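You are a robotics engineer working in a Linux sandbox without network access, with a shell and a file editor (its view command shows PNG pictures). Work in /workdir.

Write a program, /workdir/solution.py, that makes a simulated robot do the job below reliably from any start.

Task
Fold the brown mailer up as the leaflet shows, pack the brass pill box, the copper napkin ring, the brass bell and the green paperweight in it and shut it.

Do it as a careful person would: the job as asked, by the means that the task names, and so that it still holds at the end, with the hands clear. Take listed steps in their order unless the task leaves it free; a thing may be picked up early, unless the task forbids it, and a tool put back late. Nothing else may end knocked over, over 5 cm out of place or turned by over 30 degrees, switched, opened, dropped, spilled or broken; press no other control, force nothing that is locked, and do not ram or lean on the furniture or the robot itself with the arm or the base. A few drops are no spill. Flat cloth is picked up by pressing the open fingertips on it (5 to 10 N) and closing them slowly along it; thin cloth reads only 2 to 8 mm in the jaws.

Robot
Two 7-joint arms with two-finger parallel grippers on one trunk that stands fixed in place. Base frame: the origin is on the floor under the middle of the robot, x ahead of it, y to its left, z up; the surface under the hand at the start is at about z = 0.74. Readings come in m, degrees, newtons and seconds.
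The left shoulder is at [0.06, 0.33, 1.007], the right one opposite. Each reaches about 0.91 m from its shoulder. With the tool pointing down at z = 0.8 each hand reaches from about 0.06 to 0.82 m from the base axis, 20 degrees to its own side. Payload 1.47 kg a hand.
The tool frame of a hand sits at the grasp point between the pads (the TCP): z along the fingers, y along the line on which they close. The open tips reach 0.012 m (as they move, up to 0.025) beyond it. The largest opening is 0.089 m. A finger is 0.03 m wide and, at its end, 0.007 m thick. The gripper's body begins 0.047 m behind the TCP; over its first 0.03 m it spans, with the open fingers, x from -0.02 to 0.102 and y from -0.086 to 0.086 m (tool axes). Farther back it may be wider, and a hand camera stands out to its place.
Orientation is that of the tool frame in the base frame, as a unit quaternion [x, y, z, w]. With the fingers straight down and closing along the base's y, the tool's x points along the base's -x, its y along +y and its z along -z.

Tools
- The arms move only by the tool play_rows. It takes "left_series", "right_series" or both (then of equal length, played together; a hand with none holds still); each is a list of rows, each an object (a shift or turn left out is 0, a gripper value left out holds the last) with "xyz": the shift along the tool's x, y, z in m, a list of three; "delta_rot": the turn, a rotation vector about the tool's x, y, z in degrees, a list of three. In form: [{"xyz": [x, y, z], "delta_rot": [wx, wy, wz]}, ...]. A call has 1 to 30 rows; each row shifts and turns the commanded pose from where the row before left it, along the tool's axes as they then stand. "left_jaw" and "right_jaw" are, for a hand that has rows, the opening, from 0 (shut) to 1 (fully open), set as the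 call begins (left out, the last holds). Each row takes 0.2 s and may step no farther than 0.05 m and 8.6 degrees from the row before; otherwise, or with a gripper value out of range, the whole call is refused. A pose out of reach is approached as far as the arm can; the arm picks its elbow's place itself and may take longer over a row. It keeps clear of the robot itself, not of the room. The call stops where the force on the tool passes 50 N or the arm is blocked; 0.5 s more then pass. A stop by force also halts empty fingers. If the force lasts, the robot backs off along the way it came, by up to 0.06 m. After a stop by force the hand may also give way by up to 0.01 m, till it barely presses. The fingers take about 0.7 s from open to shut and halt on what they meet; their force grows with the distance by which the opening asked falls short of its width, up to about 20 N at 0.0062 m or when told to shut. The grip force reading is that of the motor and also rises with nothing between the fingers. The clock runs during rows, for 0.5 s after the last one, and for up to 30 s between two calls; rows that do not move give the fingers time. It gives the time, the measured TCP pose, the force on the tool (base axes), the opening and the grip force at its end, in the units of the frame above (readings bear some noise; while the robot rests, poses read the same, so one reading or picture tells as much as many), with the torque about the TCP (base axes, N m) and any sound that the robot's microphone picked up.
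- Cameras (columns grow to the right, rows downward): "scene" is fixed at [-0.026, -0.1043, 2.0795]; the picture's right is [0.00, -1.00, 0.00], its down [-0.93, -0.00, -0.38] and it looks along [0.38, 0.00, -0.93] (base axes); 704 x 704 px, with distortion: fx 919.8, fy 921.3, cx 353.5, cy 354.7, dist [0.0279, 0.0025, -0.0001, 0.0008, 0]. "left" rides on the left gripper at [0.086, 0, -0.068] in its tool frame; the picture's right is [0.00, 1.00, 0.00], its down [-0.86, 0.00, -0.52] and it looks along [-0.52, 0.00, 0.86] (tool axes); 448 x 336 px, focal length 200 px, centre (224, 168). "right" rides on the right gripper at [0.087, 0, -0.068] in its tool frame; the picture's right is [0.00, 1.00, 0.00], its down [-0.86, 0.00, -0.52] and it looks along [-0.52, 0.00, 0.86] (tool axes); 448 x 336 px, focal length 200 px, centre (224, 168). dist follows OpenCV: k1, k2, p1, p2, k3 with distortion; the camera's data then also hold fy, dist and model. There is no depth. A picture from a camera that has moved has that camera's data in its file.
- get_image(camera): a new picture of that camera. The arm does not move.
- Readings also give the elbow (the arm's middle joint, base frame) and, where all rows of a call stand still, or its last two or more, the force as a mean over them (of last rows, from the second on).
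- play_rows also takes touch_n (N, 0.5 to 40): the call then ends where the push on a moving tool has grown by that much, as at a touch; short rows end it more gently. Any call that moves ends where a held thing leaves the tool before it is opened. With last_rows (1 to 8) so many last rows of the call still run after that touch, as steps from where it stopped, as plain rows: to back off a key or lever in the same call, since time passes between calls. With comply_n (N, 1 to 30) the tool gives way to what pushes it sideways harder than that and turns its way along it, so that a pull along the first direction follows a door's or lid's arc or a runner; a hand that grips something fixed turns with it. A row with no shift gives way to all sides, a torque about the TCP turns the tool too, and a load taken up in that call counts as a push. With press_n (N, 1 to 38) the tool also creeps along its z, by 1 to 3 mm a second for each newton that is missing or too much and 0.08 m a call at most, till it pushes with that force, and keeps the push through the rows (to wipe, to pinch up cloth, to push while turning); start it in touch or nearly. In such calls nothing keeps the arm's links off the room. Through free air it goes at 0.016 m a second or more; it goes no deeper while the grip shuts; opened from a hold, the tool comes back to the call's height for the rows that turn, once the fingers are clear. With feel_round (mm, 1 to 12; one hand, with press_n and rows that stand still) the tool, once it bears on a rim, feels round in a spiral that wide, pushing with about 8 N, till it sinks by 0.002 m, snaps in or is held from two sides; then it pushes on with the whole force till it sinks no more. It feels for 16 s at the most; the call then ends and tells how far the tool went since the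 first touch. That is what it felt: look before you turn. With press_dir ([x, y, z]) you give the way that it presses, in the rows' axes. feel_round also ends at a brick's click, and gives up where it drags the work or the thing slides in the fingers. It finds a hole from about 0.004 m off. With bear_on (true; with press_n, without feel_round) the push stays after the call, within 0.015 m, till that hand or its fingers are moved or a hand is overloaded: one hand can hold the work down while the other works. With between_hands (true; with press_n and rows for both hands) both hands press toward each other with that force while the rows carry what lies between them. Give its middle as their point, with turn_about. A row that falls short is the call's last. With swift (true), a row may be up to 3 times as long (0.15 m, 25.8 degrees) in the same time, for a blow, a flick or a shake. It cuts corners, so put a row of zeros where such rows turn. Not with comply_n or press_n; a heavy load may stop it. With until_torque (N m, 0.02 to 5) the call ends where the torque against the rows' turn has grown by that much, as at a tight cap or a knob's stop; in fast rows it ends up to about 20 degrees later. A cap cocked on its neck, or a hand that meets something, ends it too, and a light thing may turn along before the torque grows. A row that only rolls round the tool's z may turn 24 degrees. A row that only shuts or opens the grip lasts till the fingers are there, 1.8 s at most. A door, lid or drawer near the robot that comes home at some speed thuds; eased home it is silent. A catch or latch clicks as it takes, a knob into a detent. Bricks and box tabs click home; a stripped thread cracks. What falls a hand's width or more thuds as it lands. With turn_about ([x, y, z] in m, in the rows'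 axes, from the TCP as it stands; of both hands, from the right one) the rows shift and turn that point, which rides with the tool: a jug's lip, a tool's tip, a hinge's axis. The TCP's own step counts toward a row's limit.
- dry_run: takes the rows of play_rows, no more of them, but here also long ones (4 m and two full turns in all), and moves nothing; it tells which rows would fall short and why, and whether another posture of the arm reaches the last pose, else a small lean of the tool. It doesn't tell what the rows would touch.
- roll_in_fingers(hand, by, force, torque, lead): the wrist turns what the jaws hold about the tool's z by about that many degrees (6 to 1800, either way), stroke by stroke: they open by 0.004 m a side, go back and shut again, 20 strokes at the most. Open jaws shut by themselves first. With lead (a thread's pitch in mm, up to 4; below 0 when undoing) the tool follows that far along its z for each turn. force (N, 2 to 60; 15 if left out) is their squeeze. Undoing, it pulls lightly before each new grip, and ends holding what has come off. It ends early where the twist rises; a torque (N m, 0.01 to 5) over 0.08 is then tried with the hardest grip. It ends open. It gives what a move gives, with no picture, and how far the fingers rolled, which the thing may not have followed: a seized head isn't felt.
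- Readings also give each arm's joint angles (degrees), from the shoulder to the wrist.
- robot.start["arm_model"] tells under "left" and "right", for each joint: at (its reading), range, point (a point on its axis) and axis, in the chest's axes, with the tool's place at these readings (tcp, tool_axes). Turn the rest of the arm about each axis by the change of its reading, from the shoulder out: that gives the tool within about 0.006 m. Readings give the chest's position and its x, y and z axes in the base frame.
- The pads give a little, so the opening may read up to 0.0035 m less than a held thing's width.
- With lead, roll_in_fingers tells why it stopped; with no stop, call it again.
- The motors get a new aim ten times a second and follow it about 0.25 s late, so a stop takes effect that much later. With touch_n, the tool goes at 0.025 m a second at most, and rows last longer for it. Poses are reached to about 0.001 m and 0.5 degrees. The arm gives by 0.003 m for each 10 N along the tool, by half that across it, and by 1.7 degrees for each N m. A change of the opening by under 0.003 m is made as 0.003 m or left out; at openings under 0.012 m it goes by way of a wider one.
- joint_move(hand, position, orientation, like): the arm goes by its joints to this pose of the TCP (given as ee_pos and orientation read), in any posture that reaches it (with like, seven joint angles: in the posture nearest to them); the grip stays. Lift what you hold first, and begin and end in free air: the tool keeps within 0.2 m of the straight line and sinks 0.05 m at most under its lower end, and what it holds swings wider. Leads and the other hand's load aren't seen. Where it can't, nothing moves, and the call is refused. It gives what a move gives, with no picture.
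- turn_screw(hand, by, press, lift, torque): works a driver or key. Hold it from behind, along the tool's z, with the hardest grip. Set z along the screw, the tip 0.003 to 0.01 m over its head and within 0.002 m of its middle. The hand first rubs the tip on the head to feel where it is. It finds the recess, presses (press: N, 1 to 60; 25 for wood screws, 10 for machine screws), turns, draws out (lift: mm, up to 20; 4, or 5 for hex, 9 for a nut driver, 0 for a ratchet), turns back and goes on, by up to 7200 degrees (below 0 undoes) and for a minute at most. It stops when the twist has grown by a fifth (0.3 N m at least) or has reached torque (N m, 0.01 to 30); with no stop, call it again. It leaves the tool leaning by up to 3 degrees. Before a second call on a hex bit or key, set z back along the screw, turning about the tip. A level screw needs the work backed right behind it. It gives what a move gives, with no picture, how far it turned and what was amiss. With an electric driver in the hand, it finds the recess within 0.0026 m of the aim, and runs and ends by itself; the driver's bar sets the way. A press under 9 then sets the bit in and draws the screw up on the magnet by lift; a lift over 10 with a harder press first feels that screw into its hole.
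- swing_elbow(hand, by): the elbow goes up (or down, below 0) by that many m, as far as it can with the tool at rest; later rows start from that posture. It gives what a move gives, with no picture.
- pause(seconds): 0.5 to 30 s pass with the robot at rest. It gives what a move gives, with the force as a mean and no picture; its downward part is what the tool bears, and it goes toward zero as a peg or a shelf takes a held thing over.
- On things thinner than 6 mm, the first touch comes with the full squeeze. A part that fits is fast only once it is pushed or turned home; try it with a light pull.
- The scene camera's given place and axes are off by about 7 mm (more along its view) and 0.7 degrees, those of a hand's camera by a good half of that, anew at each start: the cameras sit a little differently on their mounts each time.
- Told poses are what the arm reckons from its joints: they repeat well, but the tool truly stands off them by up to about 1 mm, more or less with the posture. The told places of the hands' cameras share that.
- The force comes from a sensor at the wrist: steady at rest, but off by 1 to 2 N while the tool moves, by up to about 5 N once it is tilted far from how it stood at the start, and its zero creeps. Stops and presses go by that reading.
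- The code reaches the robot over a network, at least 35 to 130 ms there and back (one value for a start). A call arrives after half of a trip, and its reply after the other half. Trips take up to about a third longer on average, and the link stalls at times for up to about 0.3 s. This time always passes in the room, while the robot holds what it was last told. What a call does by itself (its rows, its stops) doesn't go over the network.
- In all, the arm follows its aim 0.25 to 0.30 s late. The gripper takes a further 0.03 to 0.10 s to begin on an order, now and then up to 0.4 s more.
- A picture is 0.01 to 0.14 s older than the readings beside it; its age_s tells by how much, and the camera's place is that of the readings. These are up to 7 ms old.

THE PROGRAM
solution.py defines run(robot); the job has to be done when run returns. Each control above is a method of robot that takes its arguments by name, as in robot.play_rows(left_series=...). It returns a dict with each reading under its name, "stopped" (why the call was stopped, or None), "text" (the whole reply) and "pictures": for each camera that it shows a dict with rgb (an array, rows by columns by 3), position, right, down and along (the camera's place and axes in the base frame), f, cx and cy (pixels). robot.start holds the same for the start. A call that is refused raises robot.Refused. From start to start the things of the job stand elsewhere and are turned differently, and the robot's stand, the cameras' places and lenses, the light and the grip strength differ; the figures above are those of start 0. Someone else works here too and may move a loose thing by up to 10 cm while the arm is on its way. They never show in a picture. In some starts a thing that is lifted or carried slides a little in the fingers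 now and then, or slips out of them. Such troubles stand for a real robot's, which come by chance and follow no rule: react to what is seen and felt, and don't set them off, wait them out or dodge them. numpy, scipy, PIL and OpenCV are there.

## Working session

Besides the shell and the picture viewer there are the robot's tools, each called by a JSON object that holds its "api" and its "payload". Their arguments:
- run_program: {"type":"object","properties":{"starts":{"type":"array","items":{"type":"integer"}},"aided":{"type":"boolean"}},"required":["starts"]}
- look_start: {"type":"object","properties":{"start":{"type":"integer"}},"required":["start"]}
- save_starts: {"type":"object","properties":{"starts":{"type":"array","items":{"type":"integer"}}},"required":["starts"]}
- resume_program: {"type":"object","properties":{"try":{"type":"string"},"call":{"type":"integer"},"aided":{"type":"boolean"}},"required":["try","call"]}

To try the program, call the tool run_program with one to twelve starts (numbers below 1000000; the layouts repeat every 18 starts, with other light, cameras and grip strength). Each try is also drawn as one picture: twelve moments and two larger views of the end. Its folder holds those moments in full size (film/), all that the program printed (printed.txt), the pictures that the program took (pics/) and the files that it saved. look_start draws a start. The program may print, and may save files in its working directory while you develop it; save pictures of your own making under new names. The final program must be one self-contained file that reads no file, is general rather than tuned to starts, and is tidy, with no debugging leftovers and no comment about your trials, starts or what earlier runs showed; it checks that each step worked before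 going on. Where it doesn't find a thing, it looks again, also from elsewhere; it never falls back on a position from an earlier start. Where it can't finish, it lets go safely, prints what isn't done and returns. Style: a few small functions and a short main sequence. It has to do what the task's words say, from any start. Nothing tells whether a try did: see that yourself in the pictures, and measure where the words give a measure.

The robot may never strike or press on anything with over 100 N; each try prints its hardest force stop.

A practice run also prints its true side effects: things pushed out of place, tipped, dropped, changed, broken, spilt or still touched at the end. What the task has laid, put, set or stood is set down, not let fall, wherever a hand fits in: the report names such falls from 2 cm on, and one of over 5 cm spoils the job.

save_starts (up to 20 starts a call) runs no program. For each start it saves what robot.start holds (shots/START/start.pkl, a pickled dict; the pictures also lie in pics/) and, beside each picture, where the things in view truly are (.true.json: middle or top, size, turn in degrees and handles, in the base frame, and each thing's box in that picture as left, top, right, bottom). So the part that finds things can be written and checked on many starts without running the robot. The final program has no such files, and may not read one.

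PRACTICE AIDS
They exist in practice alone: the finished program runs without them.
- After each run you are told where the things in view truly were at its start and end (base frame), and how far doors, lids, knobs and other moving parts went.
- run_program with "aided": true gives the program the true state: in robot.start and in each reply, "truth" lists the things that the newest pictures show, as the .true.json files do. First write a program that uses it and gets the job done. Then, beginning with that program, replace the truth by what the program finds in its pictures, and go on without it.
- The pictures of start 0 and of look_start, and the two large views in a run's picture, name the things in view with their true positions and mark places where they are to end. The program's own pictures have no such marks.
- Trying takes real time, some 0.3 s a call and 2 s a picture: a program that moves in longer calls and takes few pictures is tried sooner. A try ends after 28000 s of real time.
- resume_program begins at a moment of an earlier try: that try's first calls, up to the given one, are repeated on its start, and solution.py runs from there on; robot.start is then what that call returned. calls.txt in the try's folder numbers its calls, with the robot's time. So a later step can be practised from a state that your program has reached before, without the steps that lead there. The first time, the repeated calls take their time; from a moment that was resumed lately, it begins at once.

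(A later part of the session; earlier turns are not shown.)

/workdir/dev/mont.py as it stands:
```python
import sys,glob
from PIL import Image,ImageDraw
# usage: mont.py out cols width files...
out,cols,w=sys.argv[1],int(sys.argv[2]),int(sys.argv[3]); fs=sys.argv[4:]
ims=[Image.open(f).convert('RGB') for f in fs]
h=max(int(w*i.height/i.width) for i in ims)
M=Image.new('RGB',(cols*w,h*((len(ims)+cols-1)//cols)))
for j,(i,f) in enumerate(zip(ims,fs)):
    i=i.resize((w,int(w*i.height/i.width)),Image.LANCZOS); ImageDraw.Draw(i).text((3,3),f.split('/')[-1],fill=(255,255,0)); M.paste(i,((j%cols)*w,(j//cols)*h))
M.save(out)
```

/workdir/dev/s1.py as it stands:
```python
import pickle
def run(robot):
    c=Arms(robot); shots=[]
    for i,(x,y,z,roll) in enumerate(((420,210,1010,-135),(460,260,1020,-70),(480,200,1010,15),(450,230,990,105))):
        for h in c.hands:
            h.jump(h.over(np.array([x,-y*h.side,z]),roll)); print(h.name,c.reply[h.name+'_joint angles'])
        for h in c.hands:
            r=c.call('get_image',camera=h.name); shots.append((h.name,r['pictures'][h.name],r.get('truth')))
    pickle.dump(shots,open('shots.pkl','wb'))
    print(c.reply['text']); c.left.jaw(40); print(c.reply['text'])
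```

{"api": "run_program", "payload": {"starts": [15], "aided": true}}

```text
start 15: the program ran to its end; ended at 21 s after 17 calls; force stops 0; side effects: none; picture: runs/067_start15/film.png
truly, at the start (base frame, m): brown mailer middle [0.62, 0.057, 0.741], turned 135.0 degrees; brass pill box middle [0.683, 0.246, 0.751], turned -56.0 degrees; brown mailer inside top [0.617, 0.054, 0.743], turned 135.0 degrees; copper napkin ring middle [0.443, 0.297, 0.753], turned -7.0 degrees; brass bell middle [0.672, -0.246, 0.756], turned 26.0 degrees; green paperweight middle [0.522, -0.268, 0.749], turned -24.0 degrees; brown mailer tuck flap middle [0.439, -0.126, 0.741], turned to -0.0 degrees (shut 90.0, open 0.0); brown mailer right inner wall middle [0.487, 0.188, 0.741], turned to 0.0 degrees (shut 90.0, open 0.0); brown mailer lid middle [0.497, -0.067, 0.741], turned to -0.0 degrees (shut 90.0, open 0.0); brown mailer right wall top middle [0.51, 0.166, 0.741], turned to 0.0 degrees (shut 90.0, open 0.0); brown mailer left lid wing middle [0.57, -0.14, 0.741], turned to 0.0 degrees (shut 90.0, open 0.0); brown mailer right lid wing middle [0.423, 0.005, 0.741], turned to 0.0 degrees (shut 90.0, open 0.0); brown mailer right outer wall middle [0.533, 0.143, 0.741], turned to -0.0 degrees (shut 90.0, open 0.0); brown mailer right front ear middle [0.598, 0.2, 0.741], turned to -0.0 degrees (shut 90.0, open 0.0); brown mailer back wall middle [0.558, -0.006, 0.741], turned to -0.0 degrees (shut 90.0, open 0.0); brown mailer right back ear middle [0.476, 0.077, 0.741], turned to 0.0 degrees (shut 90.0, open 0.0)
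truly, at the end (base frame, m): brown mailer middle [0.62, 0.057, 0.741], turned 135.0 degrees; brass pill box middle [0.683, 0.246, 0.751], turned -56.0 degrees; brown mailer inside top [0.617, 0.054, 0.743], turned 135.0 degrees; copper napkin ring middle [0.443, 0.297, 0.753], turned -7.0 degrees; brass bell middle [0.672, -0.246, 0.756], turned 26.0 degrees; green paperweight middle [0.522, -0.268, 0.749], turned -24.0 degrees; brown mailer right inner wall middle [0.487, 0.188, 0.741], turned to 0.0 degrees (shut 90.0, open 0.0); brown mailer right wall top middle [0.51, 0.166, 0.741], turned to 0.0 degrees (shut 90.0, open 0.0); brown mailer tuck flap middle [0.439, -0.126, 0.741], turned to -0.0 degrees (shut 90.0, open 0.0); brown mailer right outer wall middle [0.533, 0.143, 0.741], turned to -0.0 degrees (shut 90.0, open 0.0); brown mailer left lid wing middle [0.57, -0.14, 0.741], turned to 0.0 degrees (shut 90.0, open 0.0); brown mailer right front ear middle [0.598, 0.2, 0.741], turned to -0.0 degrees (shut 90.0, open 0.0); brown mailer right back ear middle [0.476, 0.077, 0.741], turned to 0.0 degrees (shut 90.0, open 0.0); brown mailer lid middle [0.497, -0.067, 0.741], turned to -0.0 degrees (shut 90.0, open 0.0); brown mailer right lid wing middle [0.423, 0.005, 0.741], turned to 0.0 degrees (shut 90.0, open 0.0); brown mailer left back ear middle [0.642, -0.086, 0.741], turned to 0.0 degrees (shut 90.0, open 0.0)
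truly, parts that move: brown mailer tuck flap turns from 90 (shut) to 0 (open) degrees: -0 at the start, -0 to -0 on the way, -0 at the end; brown mailer right inner wall turns from 90 (shut) to 0 (open) degrees: 0 at the start, 0 to 0 on the way, 0 at the end; brown mailer lid turns from 90 (shut) to 0 (open) degrees: -0 at the start, -0 to -0 on the way, -0 at the end; brown mailer right wall top turns from 90 (shut) to 0 (open) degrees: 0 at the start, 0 to 0 on the way, 0 at the end; brown mailer left lid wing turns from 90 (shut) to 0 (open) degrees: 0 at the start, 0 to 0 on the way, 0 at the end; brown mailer right lid wing turns from 90 (shut) to 0 (open) degrees: 0 at the start, 0 to 0 on the way, 0 at the end; brown mailer right outer wall turns from 90 (shut) to 0 (open) degrees: -0 at the start, -0 to -0 on the way, -0 at the end; brown mailer right front ear turns from 90 (shut) to 0 (open) degrees: -0 at the start, -0 to -0 on the way, -0 at the end
left [21.6, -19.1, -2.6, 125.2, -0.9, 74.2, -134.0]
right [21.6, -19.2, -2.8, 125.2, -0.8, 74.0, -134.0]
left [9.8, -14.0, 0.0, 118.9, 0.2, 75.3, -70.1]
right [9.8, -14.3, -0.1, 119.1, 0.2, 75.0, -70.2]
left [16.3, -7.5, 0.8, 114.1, 0.2, 73.5, 14.9]
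right [15.5, -7.5, 1.6, 114.2, 0.2, 73.4, 14.8]
left [11.0, -14.5, 3.0, 124.2, 1.0, 70.1, 104.2]
right [10.6, -14.4, 3.5, 124.1, 0.9, 70.3, 104.4]
taken
clock: 20.9
left_ee_pos: [0.45, 0.2301, 1.0144]
left_orientation: [0.703, 0.711, -0.001, 0.002]
left_ft_force: [0.3, 0.0, -0.1]
left_mean force: [0.3, -0.06, -0.05]
left_torque: [0.0, 0.04, 0.01]
left_opening: 0.0403
left_grip_force: 0.1
left_joint angles: [11.0, -14.5, 3.0, 124.2, 1.0, 70.2, 104.2]
left_elbow: [0.037, 0.332, 1.3041]
right_ee_pos: [0.4495, -0.2301, 1.0145]
right_orientation: [-0.703, 0.711, 0.001, 0.001]
right_ft_force: [-0.3, -0.2, 0.0]
right_mean force: [-0.06, -0.08, 0.03]
right_torque: [0.03, -0.04, 0.0]
right_opening: 0.0888
right_grip_force: 0.0
right_joint angles: [10.6, -14.5, 3.4, 124.2, 1.0, 70.2, 104.2]
right_elbow: [0.0369, -0.3309, 1.3041]
left joints allow a turn about the tool's z of: [290.0, -70.0]
chest position: [-0.0001, -0.0, 1.0071]
chest axes: [[1.0, 0.0, 0.0], [0.0, 1.0, 0.0], [0.0, 0.0, 1.0]]
```

```bash
cd /workdir; sed -i "s/; print(h.name,c.reply\[h.name+'_joint angles'\])//; /print(c.reply\['text'\])/d" dev/s1.py; cat src/a_motion.py dev/s1.py > solution.py; python3 dev/mont.py /tmp/m.png 4 448 $(ls runs/067_start15/pics/*.png | tail -8)
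```

```text
(no output)
```

View /tmp/m.png

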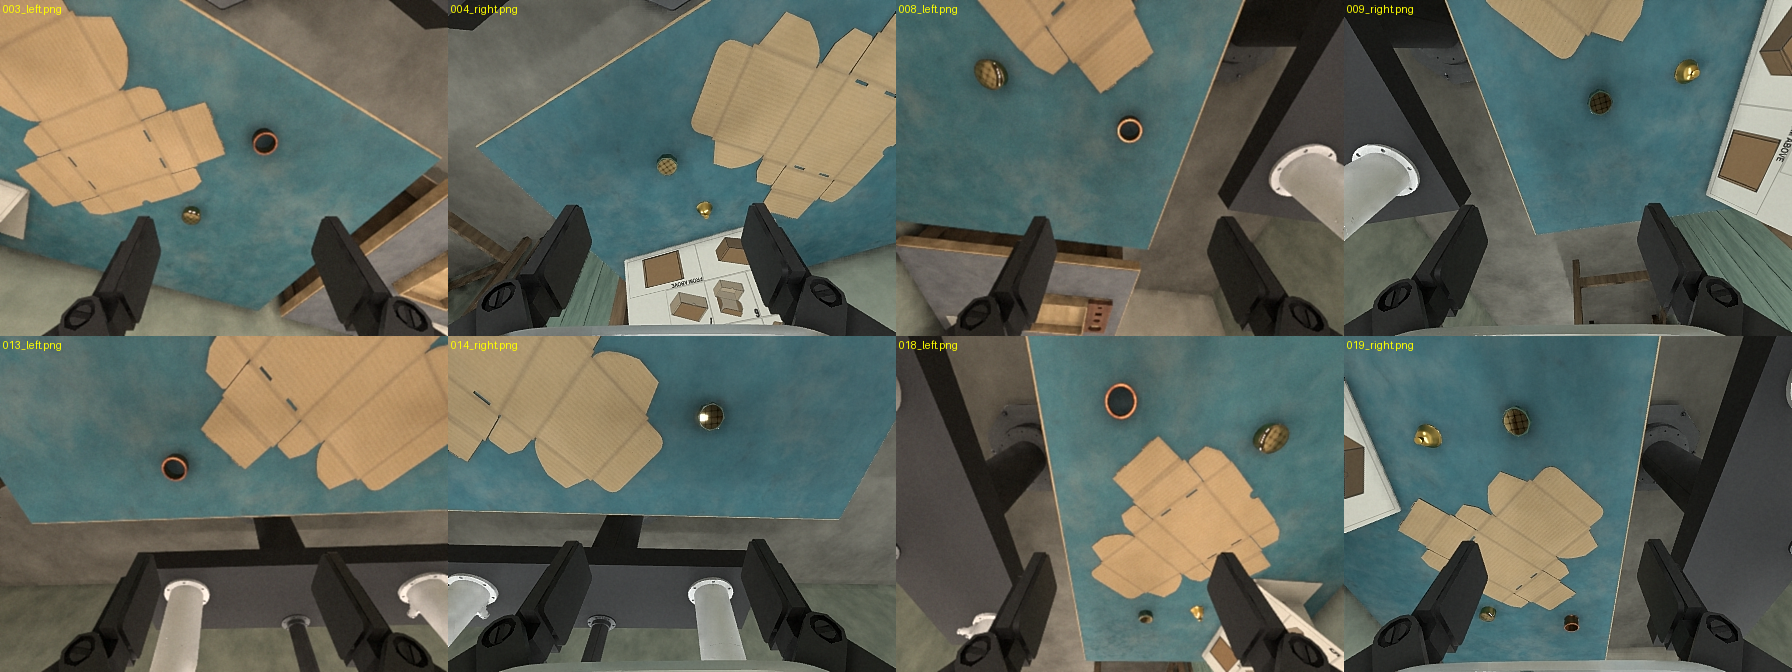

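{"api": "run_program", "payload": {"starts": [0,1,2,3,4,5,8,10,12,13,16,17], "aided": true}}

```text
start 0: the program ran to its end; ended at 19 s after 16 calls; force stops 0; side effects: none; picture: runs/068_start0/film.png
truly, at the start (base frame, m): brown mailer middle [0.401, -0.052, 0.741], turned -106.0 degrees; brass pill box middle [0.395, 0.271, 0.751], turned 98.0 degrees; brown mailer inside top [0.405, -0.053, 0.743], turned -106.0 degrees; copper napkin ring middle [0.628, 0.167, 0.753], turned 48.0 degrees; brass bell middle [0.435, -0.343, 0.756], turned -148.0 degrees; green paperweight middle [0.519, -0.374, 0.749], turned -49.0 degrees; brown mailer right back ear middle [0.453, -0.187, 0.741], turned to 0.0 degrees (shut 90.0, open 0.0); brown mailer right lid wing middle [0.542, -0.198, 0.741], turned to 0.0 degrees (shut 90.0, open 0.0); brown mailer right wall top middle [0.359, -0.201, 0.741], turned to 0.0 degrees (shut 90.0, open 0.0); brown mailer right inner wall middle [0.35, -0.231, 0.741], turned to 0.0 degrees (shut 90.0, open 0.0); brown mailer right outer wall middle [0.368, -0.17, 0.741], turned to -0.0 degrees (shut 90.0, open 0.0); brown mailer back wall middle [0.486, -0.075, 0.741], turned to -0.0 degrees (shut 90.0, open 0.0); brown mailer lid middle [0.569, -0.099, 0.741], turned to -0.0 degrees (shut 90.0, open 0.0); brown mailer left inner wall middle [0.451, 0.128, 0.741], turned to 0.0 degrees (shut 90.0, open 0.0); brown mailer left wall top middle [0.442, 0.097, 0.741], turned to 0.0 degrees (shut 90.0, open 0.0); brown mailer left outer wall middle [0.434, 0.066, 0.741], turned to -0.0 degrees (shut 90.0, open 0.0)
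truly, at the end (base frame, m): brown mailer middle [0.401, -0.052, 0.741], turned -106.0 degrees; brass pill box middle [0.395, 0.271, 0.751], turned 98.0 degrees; brown mailer inside top [0.405, -0.053, 0.743], turned -106.0 degrees; copper napkin ring middle [0.628, 0.167, 0.753], turned 48.0 degrees; brass bell middle [0.435, -0.343, 0.756], turned -148.0 degrees; green paperweight middle [0.519, -0.374, 0.749], turned -49.0 degrees; brown mailer right back ear middle [0.453, -0.187, 0.741], turned to 0.0 degrees (shut 90.0, open 0.0); brown mailer right wall top middle [0.359, -0.201, 0.741], turned to 0.0 degrees (shut 90.0, open 0.0); brown mailer right lid wing middle [0.542, -0.198, 0.741], turned to 0.0 degrees (shut 90.0, open 0.0); brown mailer right inner wall middle [0.35, -0.231, 0.741], turned to 0.0 degrees (shut 90.0, open 0.0); brown mailer right outer wall middle [0.368, -0.17, 0.741], turned to -0.0 degrees (shut 90.0, open 0.0); brown mailer left inner wall middle [0.451, 0.128, 0.741], turned to 0.0 degrees (shut 90.0, open 0.0); brown mailer left wall top middle [0.442, 0.097, 0.741], turned to 0.0 degrees (shut 90.0, open 0.0); brown mailer back wall middle [0.486, -0.075, 0.741], turned to -0.0 degrees (shut 90.0, open 0.0); brown mailer left outer wall middle [0.434, 0.066, 0.741], turned to -0.0 degrees (shut 90.0, open 0.0); brown mailer lid middle [0.569, -0.099, 0.741], turned to -0.0 degrees (shut 90.0, open 0.0)
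truly, parts that move: brown mailer right back ear turns from 90 (shut) to 0 (open) degrees: 0 at the start, 0 to 0 on the way, 0 at the end; brown mailer right lid wing turns from 90 (shut) to 0 (open) degrees: 0 at the start, 0 to 0 on the way, 0 at the end; brown mailer right wall top turns from 90 (shut) to 0 (open) degrees: 0 at the start, 0 to 0 on the way, 0 at the end; brown mailer right inner wall turns from 90 (shut) to 0 (open) degrees: 0 at the start, 0 to 0 on the way, 0 at the end; brown mailer right outer wall turns from 90 (shut) to 0 (open) degrees: -0 at the start, -0 to -0 on the way, -0 at the end; brown mailer back wall turns from 90 (shut) to 0 (open) degrees: -0 at the start, -0 to -0 on the way, -0 at the end; brown mailer lid turns from 90 (shut) to 0 (open) degrees: -0 at the start, -0 to -0 on the way, -0 at the end; brown mailer left inner wall turns from 90 (shut) to 0 (open) degrees: 0 at the start, 0 to 0 on the way, 0 at the end

start 1: the program ran to its end; ended at 19 s after 16 calls; force stops 0; side effects: none; picture: runs/068_start1/film.png
truly, at the start (base frame, m): brown mailer middle [0.448, -0.049, 0.741], turned -95.0 degrees; brass pill box middle [0.457, 0.248, 0.751], turned 2.0 degrees; brown mailer inside top [0.452, -0.05, 0.743], turned -95.0 degrees; copper napkin ring middle [0.759, 0.166, 0.753], turned -126.0 degrees; brass bell middle [0.566, -0.3, 0.756], turned -64.0 degrees; green paperweight middle [0.57, -0.21, 0.749], turned 159.0 degrees; brown mailer right outer wall middle [0.438, -0.171, 0.741], turned to -0.0 degrees (shut 90.0, open 0.0); brown mailer right wall top middle [0.435, -0.204, 0.741], turned to 0.0 degrees (shut 90.0, open 0.0); brown mailer right inner wall middle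 [0.433, -0.235, 0.741], turned to 0.0 degrees (shut 90.0, open 0.0); brown mailer left inner wall middle [0.464, 0.137, 0.741], turned to 0.0 degrees (shut 90.0, open 0.0); brown mailer right front ear middle [0.352, -0.158, 0.741], turned to -0.0 degrees (shut 90.0, open 0.0); brown mailer left wall top middle [0.461, 0.105, 0.741], turned to 0.0 degrees (shut 90.0, open 0.0); brown mailer right back ear middle [0.525, -0.172, 0.741], turned to 0.0 degrees (shut 90.0, open 0.0); brown mailer left outer wall middle [0.458, 0.073, 0.741], turned to -0.0 degrees (shut 90.0, open 0.0); brown mailer left front ear middle [0.371, 0.074, 0.741], turned to -0.0 degrees (shut 90.0, open 0.0); brown mailer left back ear middle [0.544, 0.059, 0.741], turned to 0.0 degrees (shut 90.0, open 0.0)
truly, at the end (base frame, m): brown mailer middle [0.448, -0.049, 0.741], turned -95.0 degrees; brass pill box middle [0.457, 0.248, 0.751], turned 2.0 degrees; brown mailer inside top [0.452, -0.05, 0.743], turned -95.0 degrees; copper napkin ring middle [0.759, 0.166, 0.753], turned -126.0 degrees; brass bell middle [0.566, -0.3, 0.756], turned -64.0 degrees; green paperweight middle [0.57, -0.21, 0.749], turned 159.0 degrees; brown mailer right inner wall middle [0.433, -0.235, 0.741], turned to 0.0 degrees (shut 90.0, open 0.0); brown mailer right wall top middle [0.435, -0.204, 0.741], turned to 0.0 degrees (shut 90.0, open 0.0); brown mailer right outer wall middle [0.438, -0.171, 0.741], turned to -0.0 degrees (shut 90.0, open 0.0); brown mailer right back ear middle [0.525, -0.172, 0.741], turned to 0.0 degrees (shut 90.0, open 0.0); brown mailer left inner wall middle [0.464, 0.137, 0.741], turned to 0.0 degrees (shut 90.0, open 0.0); brown mailer right front ear middle [0.352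, -0.158, 0.741], turned to -0.0 degrees (shut 90.0, open 0.0); brown mailer left wall top middle [0.461, 0.105, 0.741], turned to 0.0 degrees (shut 90.0, open 0.0); brown mailer left outer wall middle [0.458, 0.073, 0.741], turned to -0.0 degrees (shut 90.0, open 0.0); brown mailer left front ear middle [0.371, 0.074, 0.741], turned to -0.0 degrees (shut 90.0, open 0.0); brown mailer right lid wing middle [0.615, -0.167, 0.741], turned to 0.0 degrees (shut 90.0, open 0.0)
truly, parts that move: brown mailer right outer wall turns from 90 (shut) to 0 (open) degrees: -0 at the start, -0 to -0 on the way, -0 at the end; brown mailer right wall top turns from 90 (shut) to 0 (open) degrees: 0 at the start, 0 to 0 on the way, 0 at the end; brown mailer right inner wall turns from 90 (shut) to 0 (open) degrees: 0 at the start, 0 to 0 on the way, 0 at the end; brown mailer left inner wall turns from 90 (shut) to 0 (open) degrees: 0 at the start, 0 to 0 on the way, 0 at the end; brown mailer right front ear turns from 90 (shut) to 0 (open) degrees: -0 at the start, -0 to -0 on the way, -0 at the end; brown mailer left wall top turns from 90 (shut) to 0 (open) degrees: 0 at the start, 0 to 0 on the way, 0 at the end; brown mailer right back ear turns from 90 (shut) to 0 (open) degrees: 0 at the start, 0 to 0 on the way, 0 at the end; brown mailer left outer wall turns from 90 (shut) to 0 (open) degrees: -0 at the start, -0 to -0 on the way, -0 at the end

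start 2: the program ran to its end; ended at 20 s after 16 calls; force stops 0; side effects: none; picture: runs/068_start2/film.png
truly, at the start (base frame, m): brown mailer middle [0.549, 0.028, 0.741], turned -124.0 degrees; brass pill box middle [0.446, 0.253, 0.751], turned -11.0 degrees; brown mailer inside top [0.552, 0.025, 0.743], turned -124.0 degrees; copper napkin ring middle [0.533, 0.357, 0.753], turned -166.0 degrees; brass bell middle [0.539, -0.308, 0.756], turned -121.0 degrees; green paperweight middle [0.603, -0.199, 0.749], turned 170.0 degrees; brown mailer right inner wall middle [0.446, -0.128, 0.741], turned to 0.0 degrees (shut 90.0, open 0.0); brown mailer left front ear middle [0.541, 0.172, 0.741], turned to -0.0 degrees (shut 90.0, open 0.0); brown mailer right wall top middle [0.463, -0.101, 0.741], turned to 0.0 degrees (shut 90.0, open 0.0); brown mailer left inner wall middle [0.652, 0.183, 0.741], turned to 0.0 degrees (shut 90.0, open 0.0); brown mailer right outer wall middle [0.481, -0.075, 0.741], turned to -0.0 degrees (shut 90.0, open 0.0); brown mailer left wall top middle [0.635, 0.157, 0.741], turned to 0.0 degrees (shut 90.0, open 0.0); brown mailer right back ear middle [0.557, -0.117, 0.741], turned to 0.0 degrees (shut 90.0, open 0.0); brown mailer left outer wall middle [0.617, 0.13, 0.741], turned to -0.0 degrees (shut 90.0, open 0.0); brown mailer right front ear middle [0.413, -0.021, 0.741], turned to -0.0 degrees (shut 90.0, open 0.0); brown mailer right lid wing middle [0.638, -0.156, 0.741], turned to 0.0 degrees (shut 90.0, open 0.0)
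truly, at the end (base frame, m): brown mailer middle [0.549, 0.028, 0.741], turned -124.0 degrees; brass pill box middle [0.446, 0.253, 0.751], turned -11.0 degrees; brown mailer inside top [0.552, 0.025, 0.743], turned -124.0 degrees; copper napkin ring middle [0.533, 0.357, 0.753], turned -166.0 degrees; brass bell middle [0.539, -0.308, 0.756], turned -121.0 degrees; green paperweight middle [0.603, -0.199, 0.749], turned 170.0 degrees; brown mailer right inner wall middle [0.446, -0.128, 0.741], turned to 0.0 degrees (shut 90.0, open 0.0); brown mailer left front ear middle [0.541, 0.172, 0.741], turned to -0.0 degrees (shut 90.0, open 0.0); brown mailer right wall top middle [0.463, -0.101, 0.741], turned to 0.0 degrees (shut 90.0, open 0.0); brown mailer right back ear middle [0.557, -0.117, 0.741], turned to 0.0 degrees (shut 90.0, open 0.0); brown mailer front wall middle [0.476, 0.076, 0.741], turned to 0.0 degrees (shut 90.0, open 0.0); brown mailer right outer wall middle [0.481, -0.075, 0.741], turned to -0.0 degrees (shut 90.0, open 0.0); brown mailer left outer wall middle [0.617, 0.13, 0.741], turned to -0.0 degrees (shut 90.0, open 0.0); brown mailer left wall top middle [0.635, 0.157, 0.741], turned to 0.0 degrees (shut 90.0, open 0.0); brown mailer right lid wing middle [0.638, -0.156, 0.741], turned to 0.0 degrees (shut 90.0, open 0.0); brown mailer left inner wall middle [0.652, 0.183, 0.741], turned to 0.0 degrees (shut 90.0, open 0.0)
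truly, parts that move: brown mailer right inner wall turns from 90 (shut) to 0 (open) degrees: 0 at the start, 0 to 0 on the way, 0 at the end; brown mailer left front ear turns from 90 (shut) to 0 (open) degrees: -0 at the start, -0 to -0 on the way, -0 at the end; brown mailer right wall top turns from 90 (shut) to 0 (open) degrees: 0 at the start, 0 to 0 on the way, 0 at the end; brown mailer left inner wall turns from 90 (shut) to 0 (open) degrees: 0 at the start, 0 to 0 on the way, 0 at the end; brown mailer right outer wall turns from 90 (shut) to 0 (open) degrees: -0 at the start, -0 to -0 on the way, -0 at the end; brown mailer left wall top turns from 90 (shut) to 0 (open) degrees: 0 at the start, 0 to 0 on the way, 0 at the end; brown mailer right back ear turns from 90 (shut) to 0 (open) degrees: 0 at the start, 0 to 0 on the way, 0 at the end; brown mailer left outer wall turns from 90 (shut) to 0 (open) degrees: -0 at the start, -0 to -0 on the way, -0 at the end

start 3: the program ran to its end; ended at 19 s after 16 calls; force stops 0; side effects: none; picture: runs/068_start3/film.png
truly, at the start (base frame, m): brown mailer middle [0.548, -0.088, 0.741], turned -80.0 degrees; brass pill box middle [0.646, 0.232, 0.751], turned 98.0 degrees; brown mailer inside top [0.552, -0.087, 0.743], turned -80.0 degrees; copper napkin ring middle [0.692, 0.135, 0.753], turned -45.0 degrees; brass bell middle [0.495, -0.316, 0.756], turned 8.0 degrees; green paperweight middle [0.713, -0.273, 0.749], turned 150.0 degrees; brown mailer left inner wall middle [0.517, 0.097, 0.741], turned to 0.0 degrees (shut 90.0, open 0.0); brown mailer left wall top middle [0.522, 0.065, 0.741], turned to 0.0 degrees (shut 90.0, open 0.0); brown mailer left front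 ear middle [0.443, 0.013, 0.741], turned to -0.0 degrees (shut 90.0, open 0.0); brown mailer left outer wall middle [0.528, 0.033, 0.741], turned to -0.0 degrees (shut 90.0, open 0.0); brown mailer right front ear middle [0.482, -0.216, 0.741], turned to -0.0 degrees (shut 90.0, open 0.0); brown mailer left back ear middle [0.614, 0.041, 0.741], turned to 0.0 degrees (shut 90.0, open 0.0); brown mailer right wall top middle [0.574, -0.24, 0.741], turned to 0.0 degrees (shut 90.0, open 0.0); brown mailer right inner wall middle [0.579, -0.272, 0.741], turned to 0.0 degrees (shut 90.0, open 0.0); brown mailer right outer wall middle [0.568, -0.208, 0.741], turned to -0.0 degrees (shut 90.0, open 0.0); brown mailer front wall middle [0.461, -0.102, 0.741], turned to 0.0 degrees (shut 90.0, open 0.0)
truly, at the end (base frame, m): brown mailer middle [0.548, -0.088, 0.741], turned -80.0 degrees; brass pill box middle [0.646, 0.232, 0.751], turned 98.0 degrees; brown mailer inside top [0.552, -0.087, 0.743], turned -80.0 degrees; copper napkin ring middle [0.692, 0.135, 0.753], turned -45.0 degrees; brass bell middle [0.495, -0.316, 0.756], turned 8.0 degrees; green paperweight middle [0.713, -0.273, 0.749], turned 150.0 degrees; brown mailer right front ear middle [0.482, -0.216, 0.741], turned to -0.0 degrees (shut 90.0, open 0.0); brown mailer right outer wall middle [0.568, -0.208, 0.741], turned to -0.0 degrees (shut 90.0, open 0.0); brown mailer right wall top middle [0.574, -0.24, 0.741], turned to 0.0 degrees (shut 90.0, open 0.0); brown mailer front wall middle [0.461, -0.102, 0.741], turned to 0.0 degrees (shut 90.0, open 0.0); brown mailer right inner wall middle [0.579, -0.272, 0.741], turned to 0.0 degrees (shut 90.0, open 0.0); brown mailer left inner wall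 middle [0.517, 0.097, 0.741], turned to 0.0 degrees (shut 90.0, open 0.0); brown mailer left wall top middle [0.522, 0.065, 0.741], turned to 0.0 degrees (shut 90.0, open 0.0); brown mailer right back ear middle [0.653, -0.188, 0.741], turned to 0.0 degrees (shut 90.0, open 0.0); brown mailer left outer wall middle [0.528, 0.033, 0.741], turned to -0.0 degrees (shut 90.0, open 0.0); brown mailer left front ear middle [0.443, 0.013, 0.741], turned to -0.0 degrees (shut 90.0, open 0.0)
truly, parts that move: brown mailer left inner wall turns from 90 (shut) to 0 (open) degrees: 0 at the start, 0 to 0 on the way, 0 at the end; brown mailer left wall top turns from 90 (shut) to 0 (open) degrees: 0 at the start, 0 to 0 on the way, 0 at the end; brown mailer left front ear turns from 90 (shut) to 0 (open) degrees: -0 at the start, -0 to -0 on the way, -0 at the end; brown mailer left outer wall turns from 90 (shut) to 0 (open) degrees: -0 at the start, -0 to -0 on the way, -0 at the end; brown mailer right front ear turns from 90 (shut) to 0 (open) degrees: -0 at the start, -0 to -0 on the way, -0 at the end; brown mailer left back ear turns from 90 (shut) to 0 (open) degrees: 0 at the start, 0 to 0 on the way, 0 at the end; brown mailer right wall top turns from 90 (shut) to 0 (open) degrees: 0 at the start, 0 to 0 on the way, 0 at the end; brown mailer right inner wall turns from 90 (shut) to 0 (open) degrees: 0 at the start, 0 to 0 on the way, 0 at the end

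start 4: the program ran to its end; ended at 19 s after 16 calls; force stops 0; side effects: none; picture: runs/068_start4/film.png
truly, at the start (base frame, m): brown mailer middle [0.479, -0.027, 0.741], turned 16.0 degrees; brass pill box middle [0.412, 0.369, 0.751], turned 113.0 degrees; brown mailer inside top [0.478, -0.023, 0.743], turned 16.0 degrees; copper napkin ring middle [0.738, 0.095, 0.753], turned -118.0 degrees; brass bell middle [0.49, -0.242, 0.756], turned -176.0 degrees; green paperweight middle [0.314, -0.187, 0.749], turned -12.0 degrees; brown mailer lid middle [0.431, 0.141, 0.741], turned to -0.0 degrees (shut 90.0, open 0.0); brown mailer left front ear middle [0.391, -0.142, 0.741], turned to -0.0 degrees (shut 90.0, open 0.0); brown mailer back wall middle [0.455, 0.058, 0.741], turned to -0.0 degrees (shut 90.0, open 0.0); brown mailer tuck flap middle [0.408, 0.22, 0.741], turned to -0.0 degrees (shut 90.0, open 0.0); brown mailer right lid wing middle [0.53, 0.17, 0.741], turned to 0.0 degrees (shut 90.0, open 0.0); brown mailer front wall middle [0.503, -0.111, 0.741], turned to 0.0 degrees (shut 90.0, open 0.0); brown mailer left lid wing middle [0.331, 0.114, 0.741], turned to 0.0 degrees (shut 90.0, open 0.0); brown mailer right back ear middle [0.567, 0.088, 0.741], turned to 0.0 degrees (shut 90.0, open 0.0); brown mailer left outer wall middle [0.361, -0.061, 0.741], turned to -0.0 degrees (shut 90.0, open 0.0); brown mailer left wall top middle [0.33, -0.069, 0.741], turned to 0.0 degrees (shut 90.0, open 0.0)
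truly, at the end (base frame, m): brown mailer middle [0.479, -0.027, 0.741], turned 16.0 degrees; brass pill box middle [0.412, 0.369, 0.751], turned 113.0 degrees; brown mailer inside top [0.478, -0.023, 0.743], turned 16.0 degrees; copper napkin ring middle [0.738, 0.095, 0.753], turned -118.0 degrees; brass bell middle [0.49, -0.242, 0.756], turned -176.0 degrees; green paperweight middle [0.314, -0.187, 0.749], turned -12.0 degrees; brown mailer tuck flap middle [0.408, 0.22, 0.741], turned to -0.0 degrees (shut 90.0, open 0.0); brown mailer lid middle [0.431, 0.141, 0.741], turned to -0.0 degrees (shut 90.0, open 0.0); brown mailer right lid wing middle [0.53, 0.17, 0.741], turned to 0.0 degrees (shut 90.0, open 0.0); brown mailer left front ear middle [0.391, -0.142, 0.741], turned to -0.0 degrees (shut 90.0, open 0.0); brown mailer front wall middle [0.503, -0.111, 0.741], turned to 0.0 degrees (shut 90.0, open 0.0); brown mailer left lid wing middle [0.331, 0.114, 0.741], turned to 0.0 degrees (shut 90.0, open 0.0); brown mailer back wall middle [0.455, 0.058, 0.741], turned to -0.0 degrees (shut 90.0, open 0.0); brown mailer right back ear middle [0.567, 0.088, 0.741], turned to 0.0 degrees (shut 90.0, open 0.0); brown mailer left outer wall middle [0.361, -0.061, 0.741], turned to -0.0 degrees (shut 90.0, open 0.0); brown mailer left wall top middle [0.33, -0.069, 0.741], turned to 0.0 degrees (shut 90.0, open 0.0)
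truly, parts that move: brown mailer lid turns from 90 (shut) to 0 (open) degrees: -0 at the start, -0 to -0 on the way, -0 at the end; brown mailer left front ear turns from 90 (shut) to 0 (open) degrees: -0 at the start, -0 to -0 on the way, -0 at the end; brown mailer back wall turns from 90 (shut) to 0 (open) degrees: -0 at the start, -0 to -0 on the way, -0 at the end; brown mailer tuck flap turns from 90 (shut) to 0 (open) degrees: -0 at the start, -0 to -0 on the way, -0 at the end; brown mailer right lid wing turns from 90 (shut) to 0 (open) degrees: 0 at the start, 0 to 0 on the way, 0 at the end; brown mailer front wall turns from 90 (shut) to 0 (open) degrees: 0 at the start, 0 to 0 on the way, 0 at the end; brown mailer left lid wing turns from 90 (shut) to 0 (open) degrees: 0 at the start, 0 to 0 on the way, 0 at the end; brown mailer right back ear turns from 90 (shut) to 0 (open) degrees: 0 at the start, 0 to 0 on the way, 0 at the end

start 5: the program ran to its end; ended at 18 s after 16 calls; force stops 0; side effects: none; picture: runs/068_start5/film.png
truly, at the start (base frame, m): brown mailer middle [0.389, 0.058, 0.741], turned -98.0 degrees; brass pill box middle [0.541, 0.345, 0.751], turned 23.0 degrees; brown mailer inside top [0.393, 0.057, 0.743], turned -98.0 degrees; copper napkin ring middle [0.633, 0.234, 0.753], turned -73.0 degrees; brass bell middle [0.364, -0.337, 0.756], turned -38.0 degrees; green paperweight middle [0.531, -0.288, 0.749], turned -11.0 degrees; brown mailer right back ear middle [0.459, -0.069, 0.741], turned to 0.0 degrees (shut 90.0, open 0.0); brown mailer right lid wing middle [0.548, -0.069, 0.741], turned to 0.0 degrees (shut 90.0, open 0.0); brown mailer right inner wall middle [0.363, -0.127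, 0.741], turned to 0.0 degrees (shut 90.0, open 0.0); brown mailer left outer wall middle [0.406, 0.179, 0.741], turned to -0.0 degrees (shut 90.0, open 0.0); brown mailer left wall top middle [0.41, 0.211, 0.741], turned to 0.0 degrees (shut 90.0, open 0.0); brown mailer left back ear middle [0.491, 0.161, 0.741], turned to 0.0 degrees (shut 90.0, open 0.0); brown mailer left inner wall middle [0.415, 0.243, 0.741], turned to 0.0 degrees (shut 90.0, open 0.0); brown mailer right wall top middle [0.367, -0.095, 0.741], turned to 0.0 degrees (shut 90.0, open 0.0); leaflet middle [0.768, -0.315, 0.873], turned -87.0 degrees; brown mailer left front ear middle [0.319, 0.185, 0.741], turned to -0.0 degrees (shut 90.0, open 0.0)
truly, at the end (base frame, m): brown mailer middle [0.389, 0.058, 0.741], turned -98.0 degrees; brass pill box middle [0.541, 0.345, 0.751], turned 23.0 degrees; brown mailer inside top [0.393, 0.057, 0.743], turned -98.0 degrees; copper napkin ring middle [0.633, 0.234, 0.753], turned -73.0 degrees; brass bell middle [0.364, -0.337, 0.756], turned -38.0 degrees; green paperweight middle [0.531, -0.288, 0.749], turned -11.0 degrees; brown mailer left inner wall middle [0.415, 0.243, 0.741], turned to 0.0 degrees (shut 90.0, open 0.0); brown mailer left wall top middle [0.41, 0.211, 0.741], turned to 0.0 degrees (shut 90.0, open 0.0); brown mailer left outer wall middle [0.406, 0.179, 0.741], turned to -0.0 degrees (shut 90.0, open 0.0); brown mailer left back ear middle [0.491, 0.161, 0.741], turned to 0.0 degrees (shut 90.0, open 0.0); brown mailer right inner wall middle [0.363, -0.127, 0.741], turned to 0.0 degrees (shut 90.0, open 0.0); brown mailer left front ear middle [0.319, 0.185, 0.741], turned to -0.0 degrees (shut 90.0, open 0.0); brown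 mailer left lid wing middle [0.577, 0.136, 0.741], turned to 0.0 degrees (shut 90.0, open 0.0); brown mailer right wall top middle [0.367, -0.095, 0.741], turned to 0.0 degrees (shut 90.0, open 0.0); brown mailer right back ear middle [0.459, -0.069, 0.741], turned to 0.0 degrees (shut 90.0, open 0.0); brown mailer back wall middle [0.476, 0.046, 0.741], turned to -0.0 degrees (shut 90.0, open 0.0)
truly, parts that move: brown mailer right back ear turns from 90 (shut) to 0 (open) degrees: 0 at the start, 0 to 0 on the way, 0 at the end; brown mailer right lid wing turns from 90 (shut) to 0 (open) degrees: 0 at the start, 0 to 0 on the way, 0 at the end; brown mailer right inner wall turns from 90 (shut) to 0 (open) degrees: 0 at the start, 0 to 0 on the way, 0 at the end; brown mailer left outer wall turns from 90 (shut) to 0 (open) degrees: -0 at the start, -0 to -0 on the way, -0 at the end; brown mailer left wall top turns from 90 (shut) to 0 (open) degrees: 0 at the start, 0 to 0 on the way, 0 at the end; brown mailer left back ear turns from 90 (shut) to 0 (open) degrees: 0 at the start, 0 to 0 on the way, 0 at the end; brown mailer left inner wall turns from 90 (shut) to 0 (open) degrees: 0 at the start, 0 to 0 on the way, 0 at the end; brown mailer right wall top turns from 90 (shut) to 0 (open) degrees: 0 at the start, 0 to 0 on the way, 0 at the end

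start 8: the program ran to its end; ended at 19 s after 16 calls; force stops 0; side effects: none; picture: runs/068_start8/film.png
truly, at the start (base frame, m): brown mailer middle [0.369, 0.006, 0.741], turned -97.0 degrees; brass pill box middle [0.313, 0.256, 0.751], turned -72.0 degrees; brown mailer inside top [0.373, 0.006, 0.743], turned -97.0 degrees; copper napkin ring middle [0.544, 0.254, 0.753], turned 61.0 degrees; brass bell middle [0.313, -0.269, 0.756], turned -142.0 degrees; green paperweight middle [0.522, -0.256, 0.749], turned 108.0 degrees; brown mailer left back ear middle [0.47, 0.11, 0.741], turned to 0.0 degrees (shut 90.0, open 0.0); brown mailer left inner wall middle [0.393, 0.191, 0.741], turned to 0.0 degrees (shut 90.0, open 0.0); brown mailer left wall top middle [0.389, 0.16, 0.741], turned to 0.0 degrees (shut 90.0, open 0.0); brown mailer left outer wall middle [0.385, 0.128, 0.741], turned to -0.0 degrees (shut 90.0, open 0.0); brown mailer left lid wing middle [0.557, 0.086, 0.741], turned to 0.0 degrees (shut 90.0, open 0.0); brown mailer left front ear middle [0.298, 0.132, 0.741], turned to -0.0 degrees (shut 90.0, open 0.0); brown mailer back wall middle [0.457, -0.005, 0.741], turned to -0.0 degrees (shut 90.0, open 0.0); brown mailer right inner wall middle [0.346, -0.179, 0.741], turned to 0.0 degrees (shut 90.0, open 0.0); brown mailer right back ear middle [0.441, -0.12, 0.741], turned to 0.0 degrees (shut 90.0, open 0.0); brown mailer right wall top middle [0.35, -0.148, 0.741], turned to 0.0 degrees (shut 90.0, open 0.0)
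truly, at the end (base frame, m): brown mailer middle [0.369, 0.006, 0.741], turned -97.0 degrees; brass pill box middle [0.313, 0.256, 0.751], turned -72.0 degrees; brown mailer inside top [0.373, 0.006, 0.743], turned -97.0 degrees; copper napkin ring middle [0.544, 0.254, 0.753], turned 61.0 degrees; brass bell middle [0.313, -0.269, 0.756], turned -142.0 degrees; green paperweight middle [0.522, -0.256, 0.749], turned 108.0 degrees; brown mailer left inner wall middle [0.393, 0.191, 0.741], turned to 0.0 degrees (shut 90.0, open 0.0); brown mailer left wall top middle [0.389, 0.16, 0.741], turned to 0.0 degrees (shut 90.0, open 0.0); brown mailer right back ear middle [0.441, -0.12, 0.741], turned to 0.0 degrees (shut 90.0, open 0.0); brown mailer right inner wall middle [0.346, -0.179, 0.741], turned to 0.0 degrees (shut 90.0, open 0.0); brown mailer left outer wall middle [0.385, 0.128, 0.741], turned to -0.0 degrees (shut 90.0, open 0.0); brown mailer left back ear middle [0.47, 0.11, 0.741], turned to 0.0 degrees (shut 90.0, open 0.0); brown mailer right wall top middle [0.35, -0.148, 0.741], turned to 0.0 degrees (shut 90.0, open 0.0); brown mailer right lid wing middle [0.53, -0.119, 0.741], turned to 0.0 degrees (shut 90.0, open 0.0); brown mailer right outer wall middle [0.354, -0.115, 0.741], turned to -0.0 degrees (shut 90.0, open 0.0); brown mailer left lid wing middle [0.557, 0.086, 0.741], turned to 0.0 degrees (shut 90.0, open 0.0)
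truly, parts that move: brown mailer left back ear turns from 90 (shut) to 0 (open) degrees: 0 at the start, 0 to 0 on the way, 0 at the end; brown mailer left inner wall turns from 90 (shut) to 0 (open) degrees: 0 at the start, 0 to 0 on the way, 0 at the end; brown mailer left wall top turns from 90 (shut) to 0 (open) degrees: 0 at the start, 0 to 0 on the way, 0 at the end; brown mailer left outer wall turns from 90 (shut) to 0 (open) degrees: -0 at the start, -0 to -0 on the way, -0 at the end; brown mailer left lid wing turns from 90 (shut) to 0 (open) degrees: 0 at the start, 0 to 0 on the way, 0 at the end; brown mailer left front ear turns from 90 (shut) to 0 (open) degrees: -0 at the start, -0 to -0 on the way, -0 at the end; brown mailer back wall turns from 90 (shut) to 0 (open) degrees: -0 at the start, -0 to -0 on the way, -0 at the end; brown mailer right inner wall turns from 90 (shut) to 0 (open) degrees: 0 at the start, 0 to 0 on the way, 0 at the end

start 10: the program ran to its end; ended at 17 s after 16 calls; force stops 0; side effects: none; picture: runs/068_start10/film.png
truly, at the start (base frame, m): brown mailer middle [0.426, 0.106, 0.741], turned -113.0 degrees; brass pill box middle [0.597, 0.401, 0.751], turned -68.0 degrees; brown mailer inside top [0.429, 0.105, 0.743], turned -113.0 degrees; copper napkin ring middle [0.428, 0.376, 0.753], turned 23.0 degrees; brass bell middle [0.408, -0.28, 0.756], turned 13.0 degrees; green paperweight middle [0.606, -0.184, 0.749], turned -15.0 degrees; brown mailer right back ear middle [0.461, -0.034, 0.741], turned to 0.0 degrees (shut 90.0, open 0.0); brown mailer right lid wing middle [0.548, -0.057, 0.741], turned to 0.0 degrees (shut 90.0, open 0.0); brown mailer right wall top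 middle [0.366, -0.037, 0.741], turned to 0.0 degrees (shut 90.0, open 0.0); brown mailer right inner wall middle [0.354, -0.066, 0.741], turned to 0.0 degrees (shut 90.0, open 0.0); brown mailer right outer wall middle [0.379, -0.007, 0.741], turned to -0.0 degrees (shut 90.0, open 0.0); brown mailer back wall middle [0.507, 0.072, 0.741], turned to -0.0 degrees (shut 90.0, open 0.0); brown mailer lid middle [0.587, 0.039, 0.741], turned to -0.0 degrees (shut 90.0, open 0.0); brown mailer right front ear middle [0.301, 0.032, 0.741], turned to -0.0 degrees (shut 90.0, open 0.0); brown mailer left front ear middle [0.39, 0.246, 0.741], turned to -0.0 degrees (shut 90.0, open 0.0); brown mailer tuck flap middle [0.663, 0.008, 0.741], turned to -0.0 degrees (shut 90.0, open 0.0)
truly, at the end (base frame, m): brown mailer middle [0.426, 0.106, 0.741], turned -113.0 degrees; brass pill box middle [0.597, 0.401, 0.751], turned -68.0 degrees; brown mailer inside top [0.429, 0.105, 0.743], turned -113.0 degrees; copper napkin ring middle [0.428, 0.376, 0.753], turned 23.0 degrees; brass bell middle [0.408, -0.28, 0.756], turned 13.0 degrees; green paperweight middle [0.606, -0.184, 0.749], turned -15.0 degrees; brown mailer left outer wall middle [0.473, 0.219, 0.741], turned to -0.0 degrees (shut 90.0, open 0.0); brown mailer left wall top middle [0.485, 0.249, 0.741], turned to 0.0 degrees (shut 90.0, open 0.0); brown mailer left front ear middle [0.39, 0.246, 0.741], turned to -0.0 degrees (shut 90.0, open 0.0); brown mailer left inner wall middle [0.497, 0.279, 0.741], turned to 0.0 degrees (shut 90.0, open 0.0); brown mailer left back ear middle [0.55, 0.18, 0.741], turned to 0.0 degrees (shut 90.0, open 0.0); brown mailer front wall middle [0.345, 0.14, 0.741], turned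 to 0.0 degrees (shut 90.0, open 0.0); brown mailer back wall middle [0.507, 0.072, 0.741], turned to -0.0 degrees (shut 90.0, open 0.0); brown mailer right inner wall middle [0.354, -0.066, 0.741], turned to 0.0 degrees (shut 90.0, open 0.0); brown mailer right back ear middle [0.461, -0.034, 0.741], turned to 0.0 degrees (shut 90.0, open 0.0); brown mailer right lid wing middle [0.548, -0.057, 0.741], turned to 0.0 degrees (shut 90.0, open 0.0)
truly, parts that move: brown mailer right back ear turns from 90 (shut) to 0 (open) degrees: 0 at the start, 0 to 0 on the way, 0 at the end; brown mailer right lid wing turns from 90 (shut) to 0 (open) degrees: 0 at the start, 0 to 0 on the way, 0 at the end; brown mailer right wall top turns from 90 (shut) to 0 (open) degrees: 0 at the start, 0 to 0 on the way, 0 at the end; brown mailer right inner wall turns from 90 (shut) to 0 (open) degrees: 0 at the start, 0 to 0 on the way, 0 at the end; brown mailer right outer wall turns from 90 (shut) to 0 (open) degrees: -0 at the start, -0 to -0 on the way, -0 at the end; brown mailer back wall turns from 90 (shut) to 0 (open) degrees: -0 at the start, -0 to -0 on the way, -0 at the end; brown mailer lid turns from 90 (shut) to 0 (open) degrees: -0 at the start, -0 to -0 on the way, -0 at the end; brown mailer right front ear turns from 90 (shut) to 0 (open) degrees: -0 at the start, -0 to -0 on the way, -0 at the end

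start 12: the program ran to its end; ended at 19 s after 16 calls; force stops 0; side effects: none; picture: runs/068_start12/film.png
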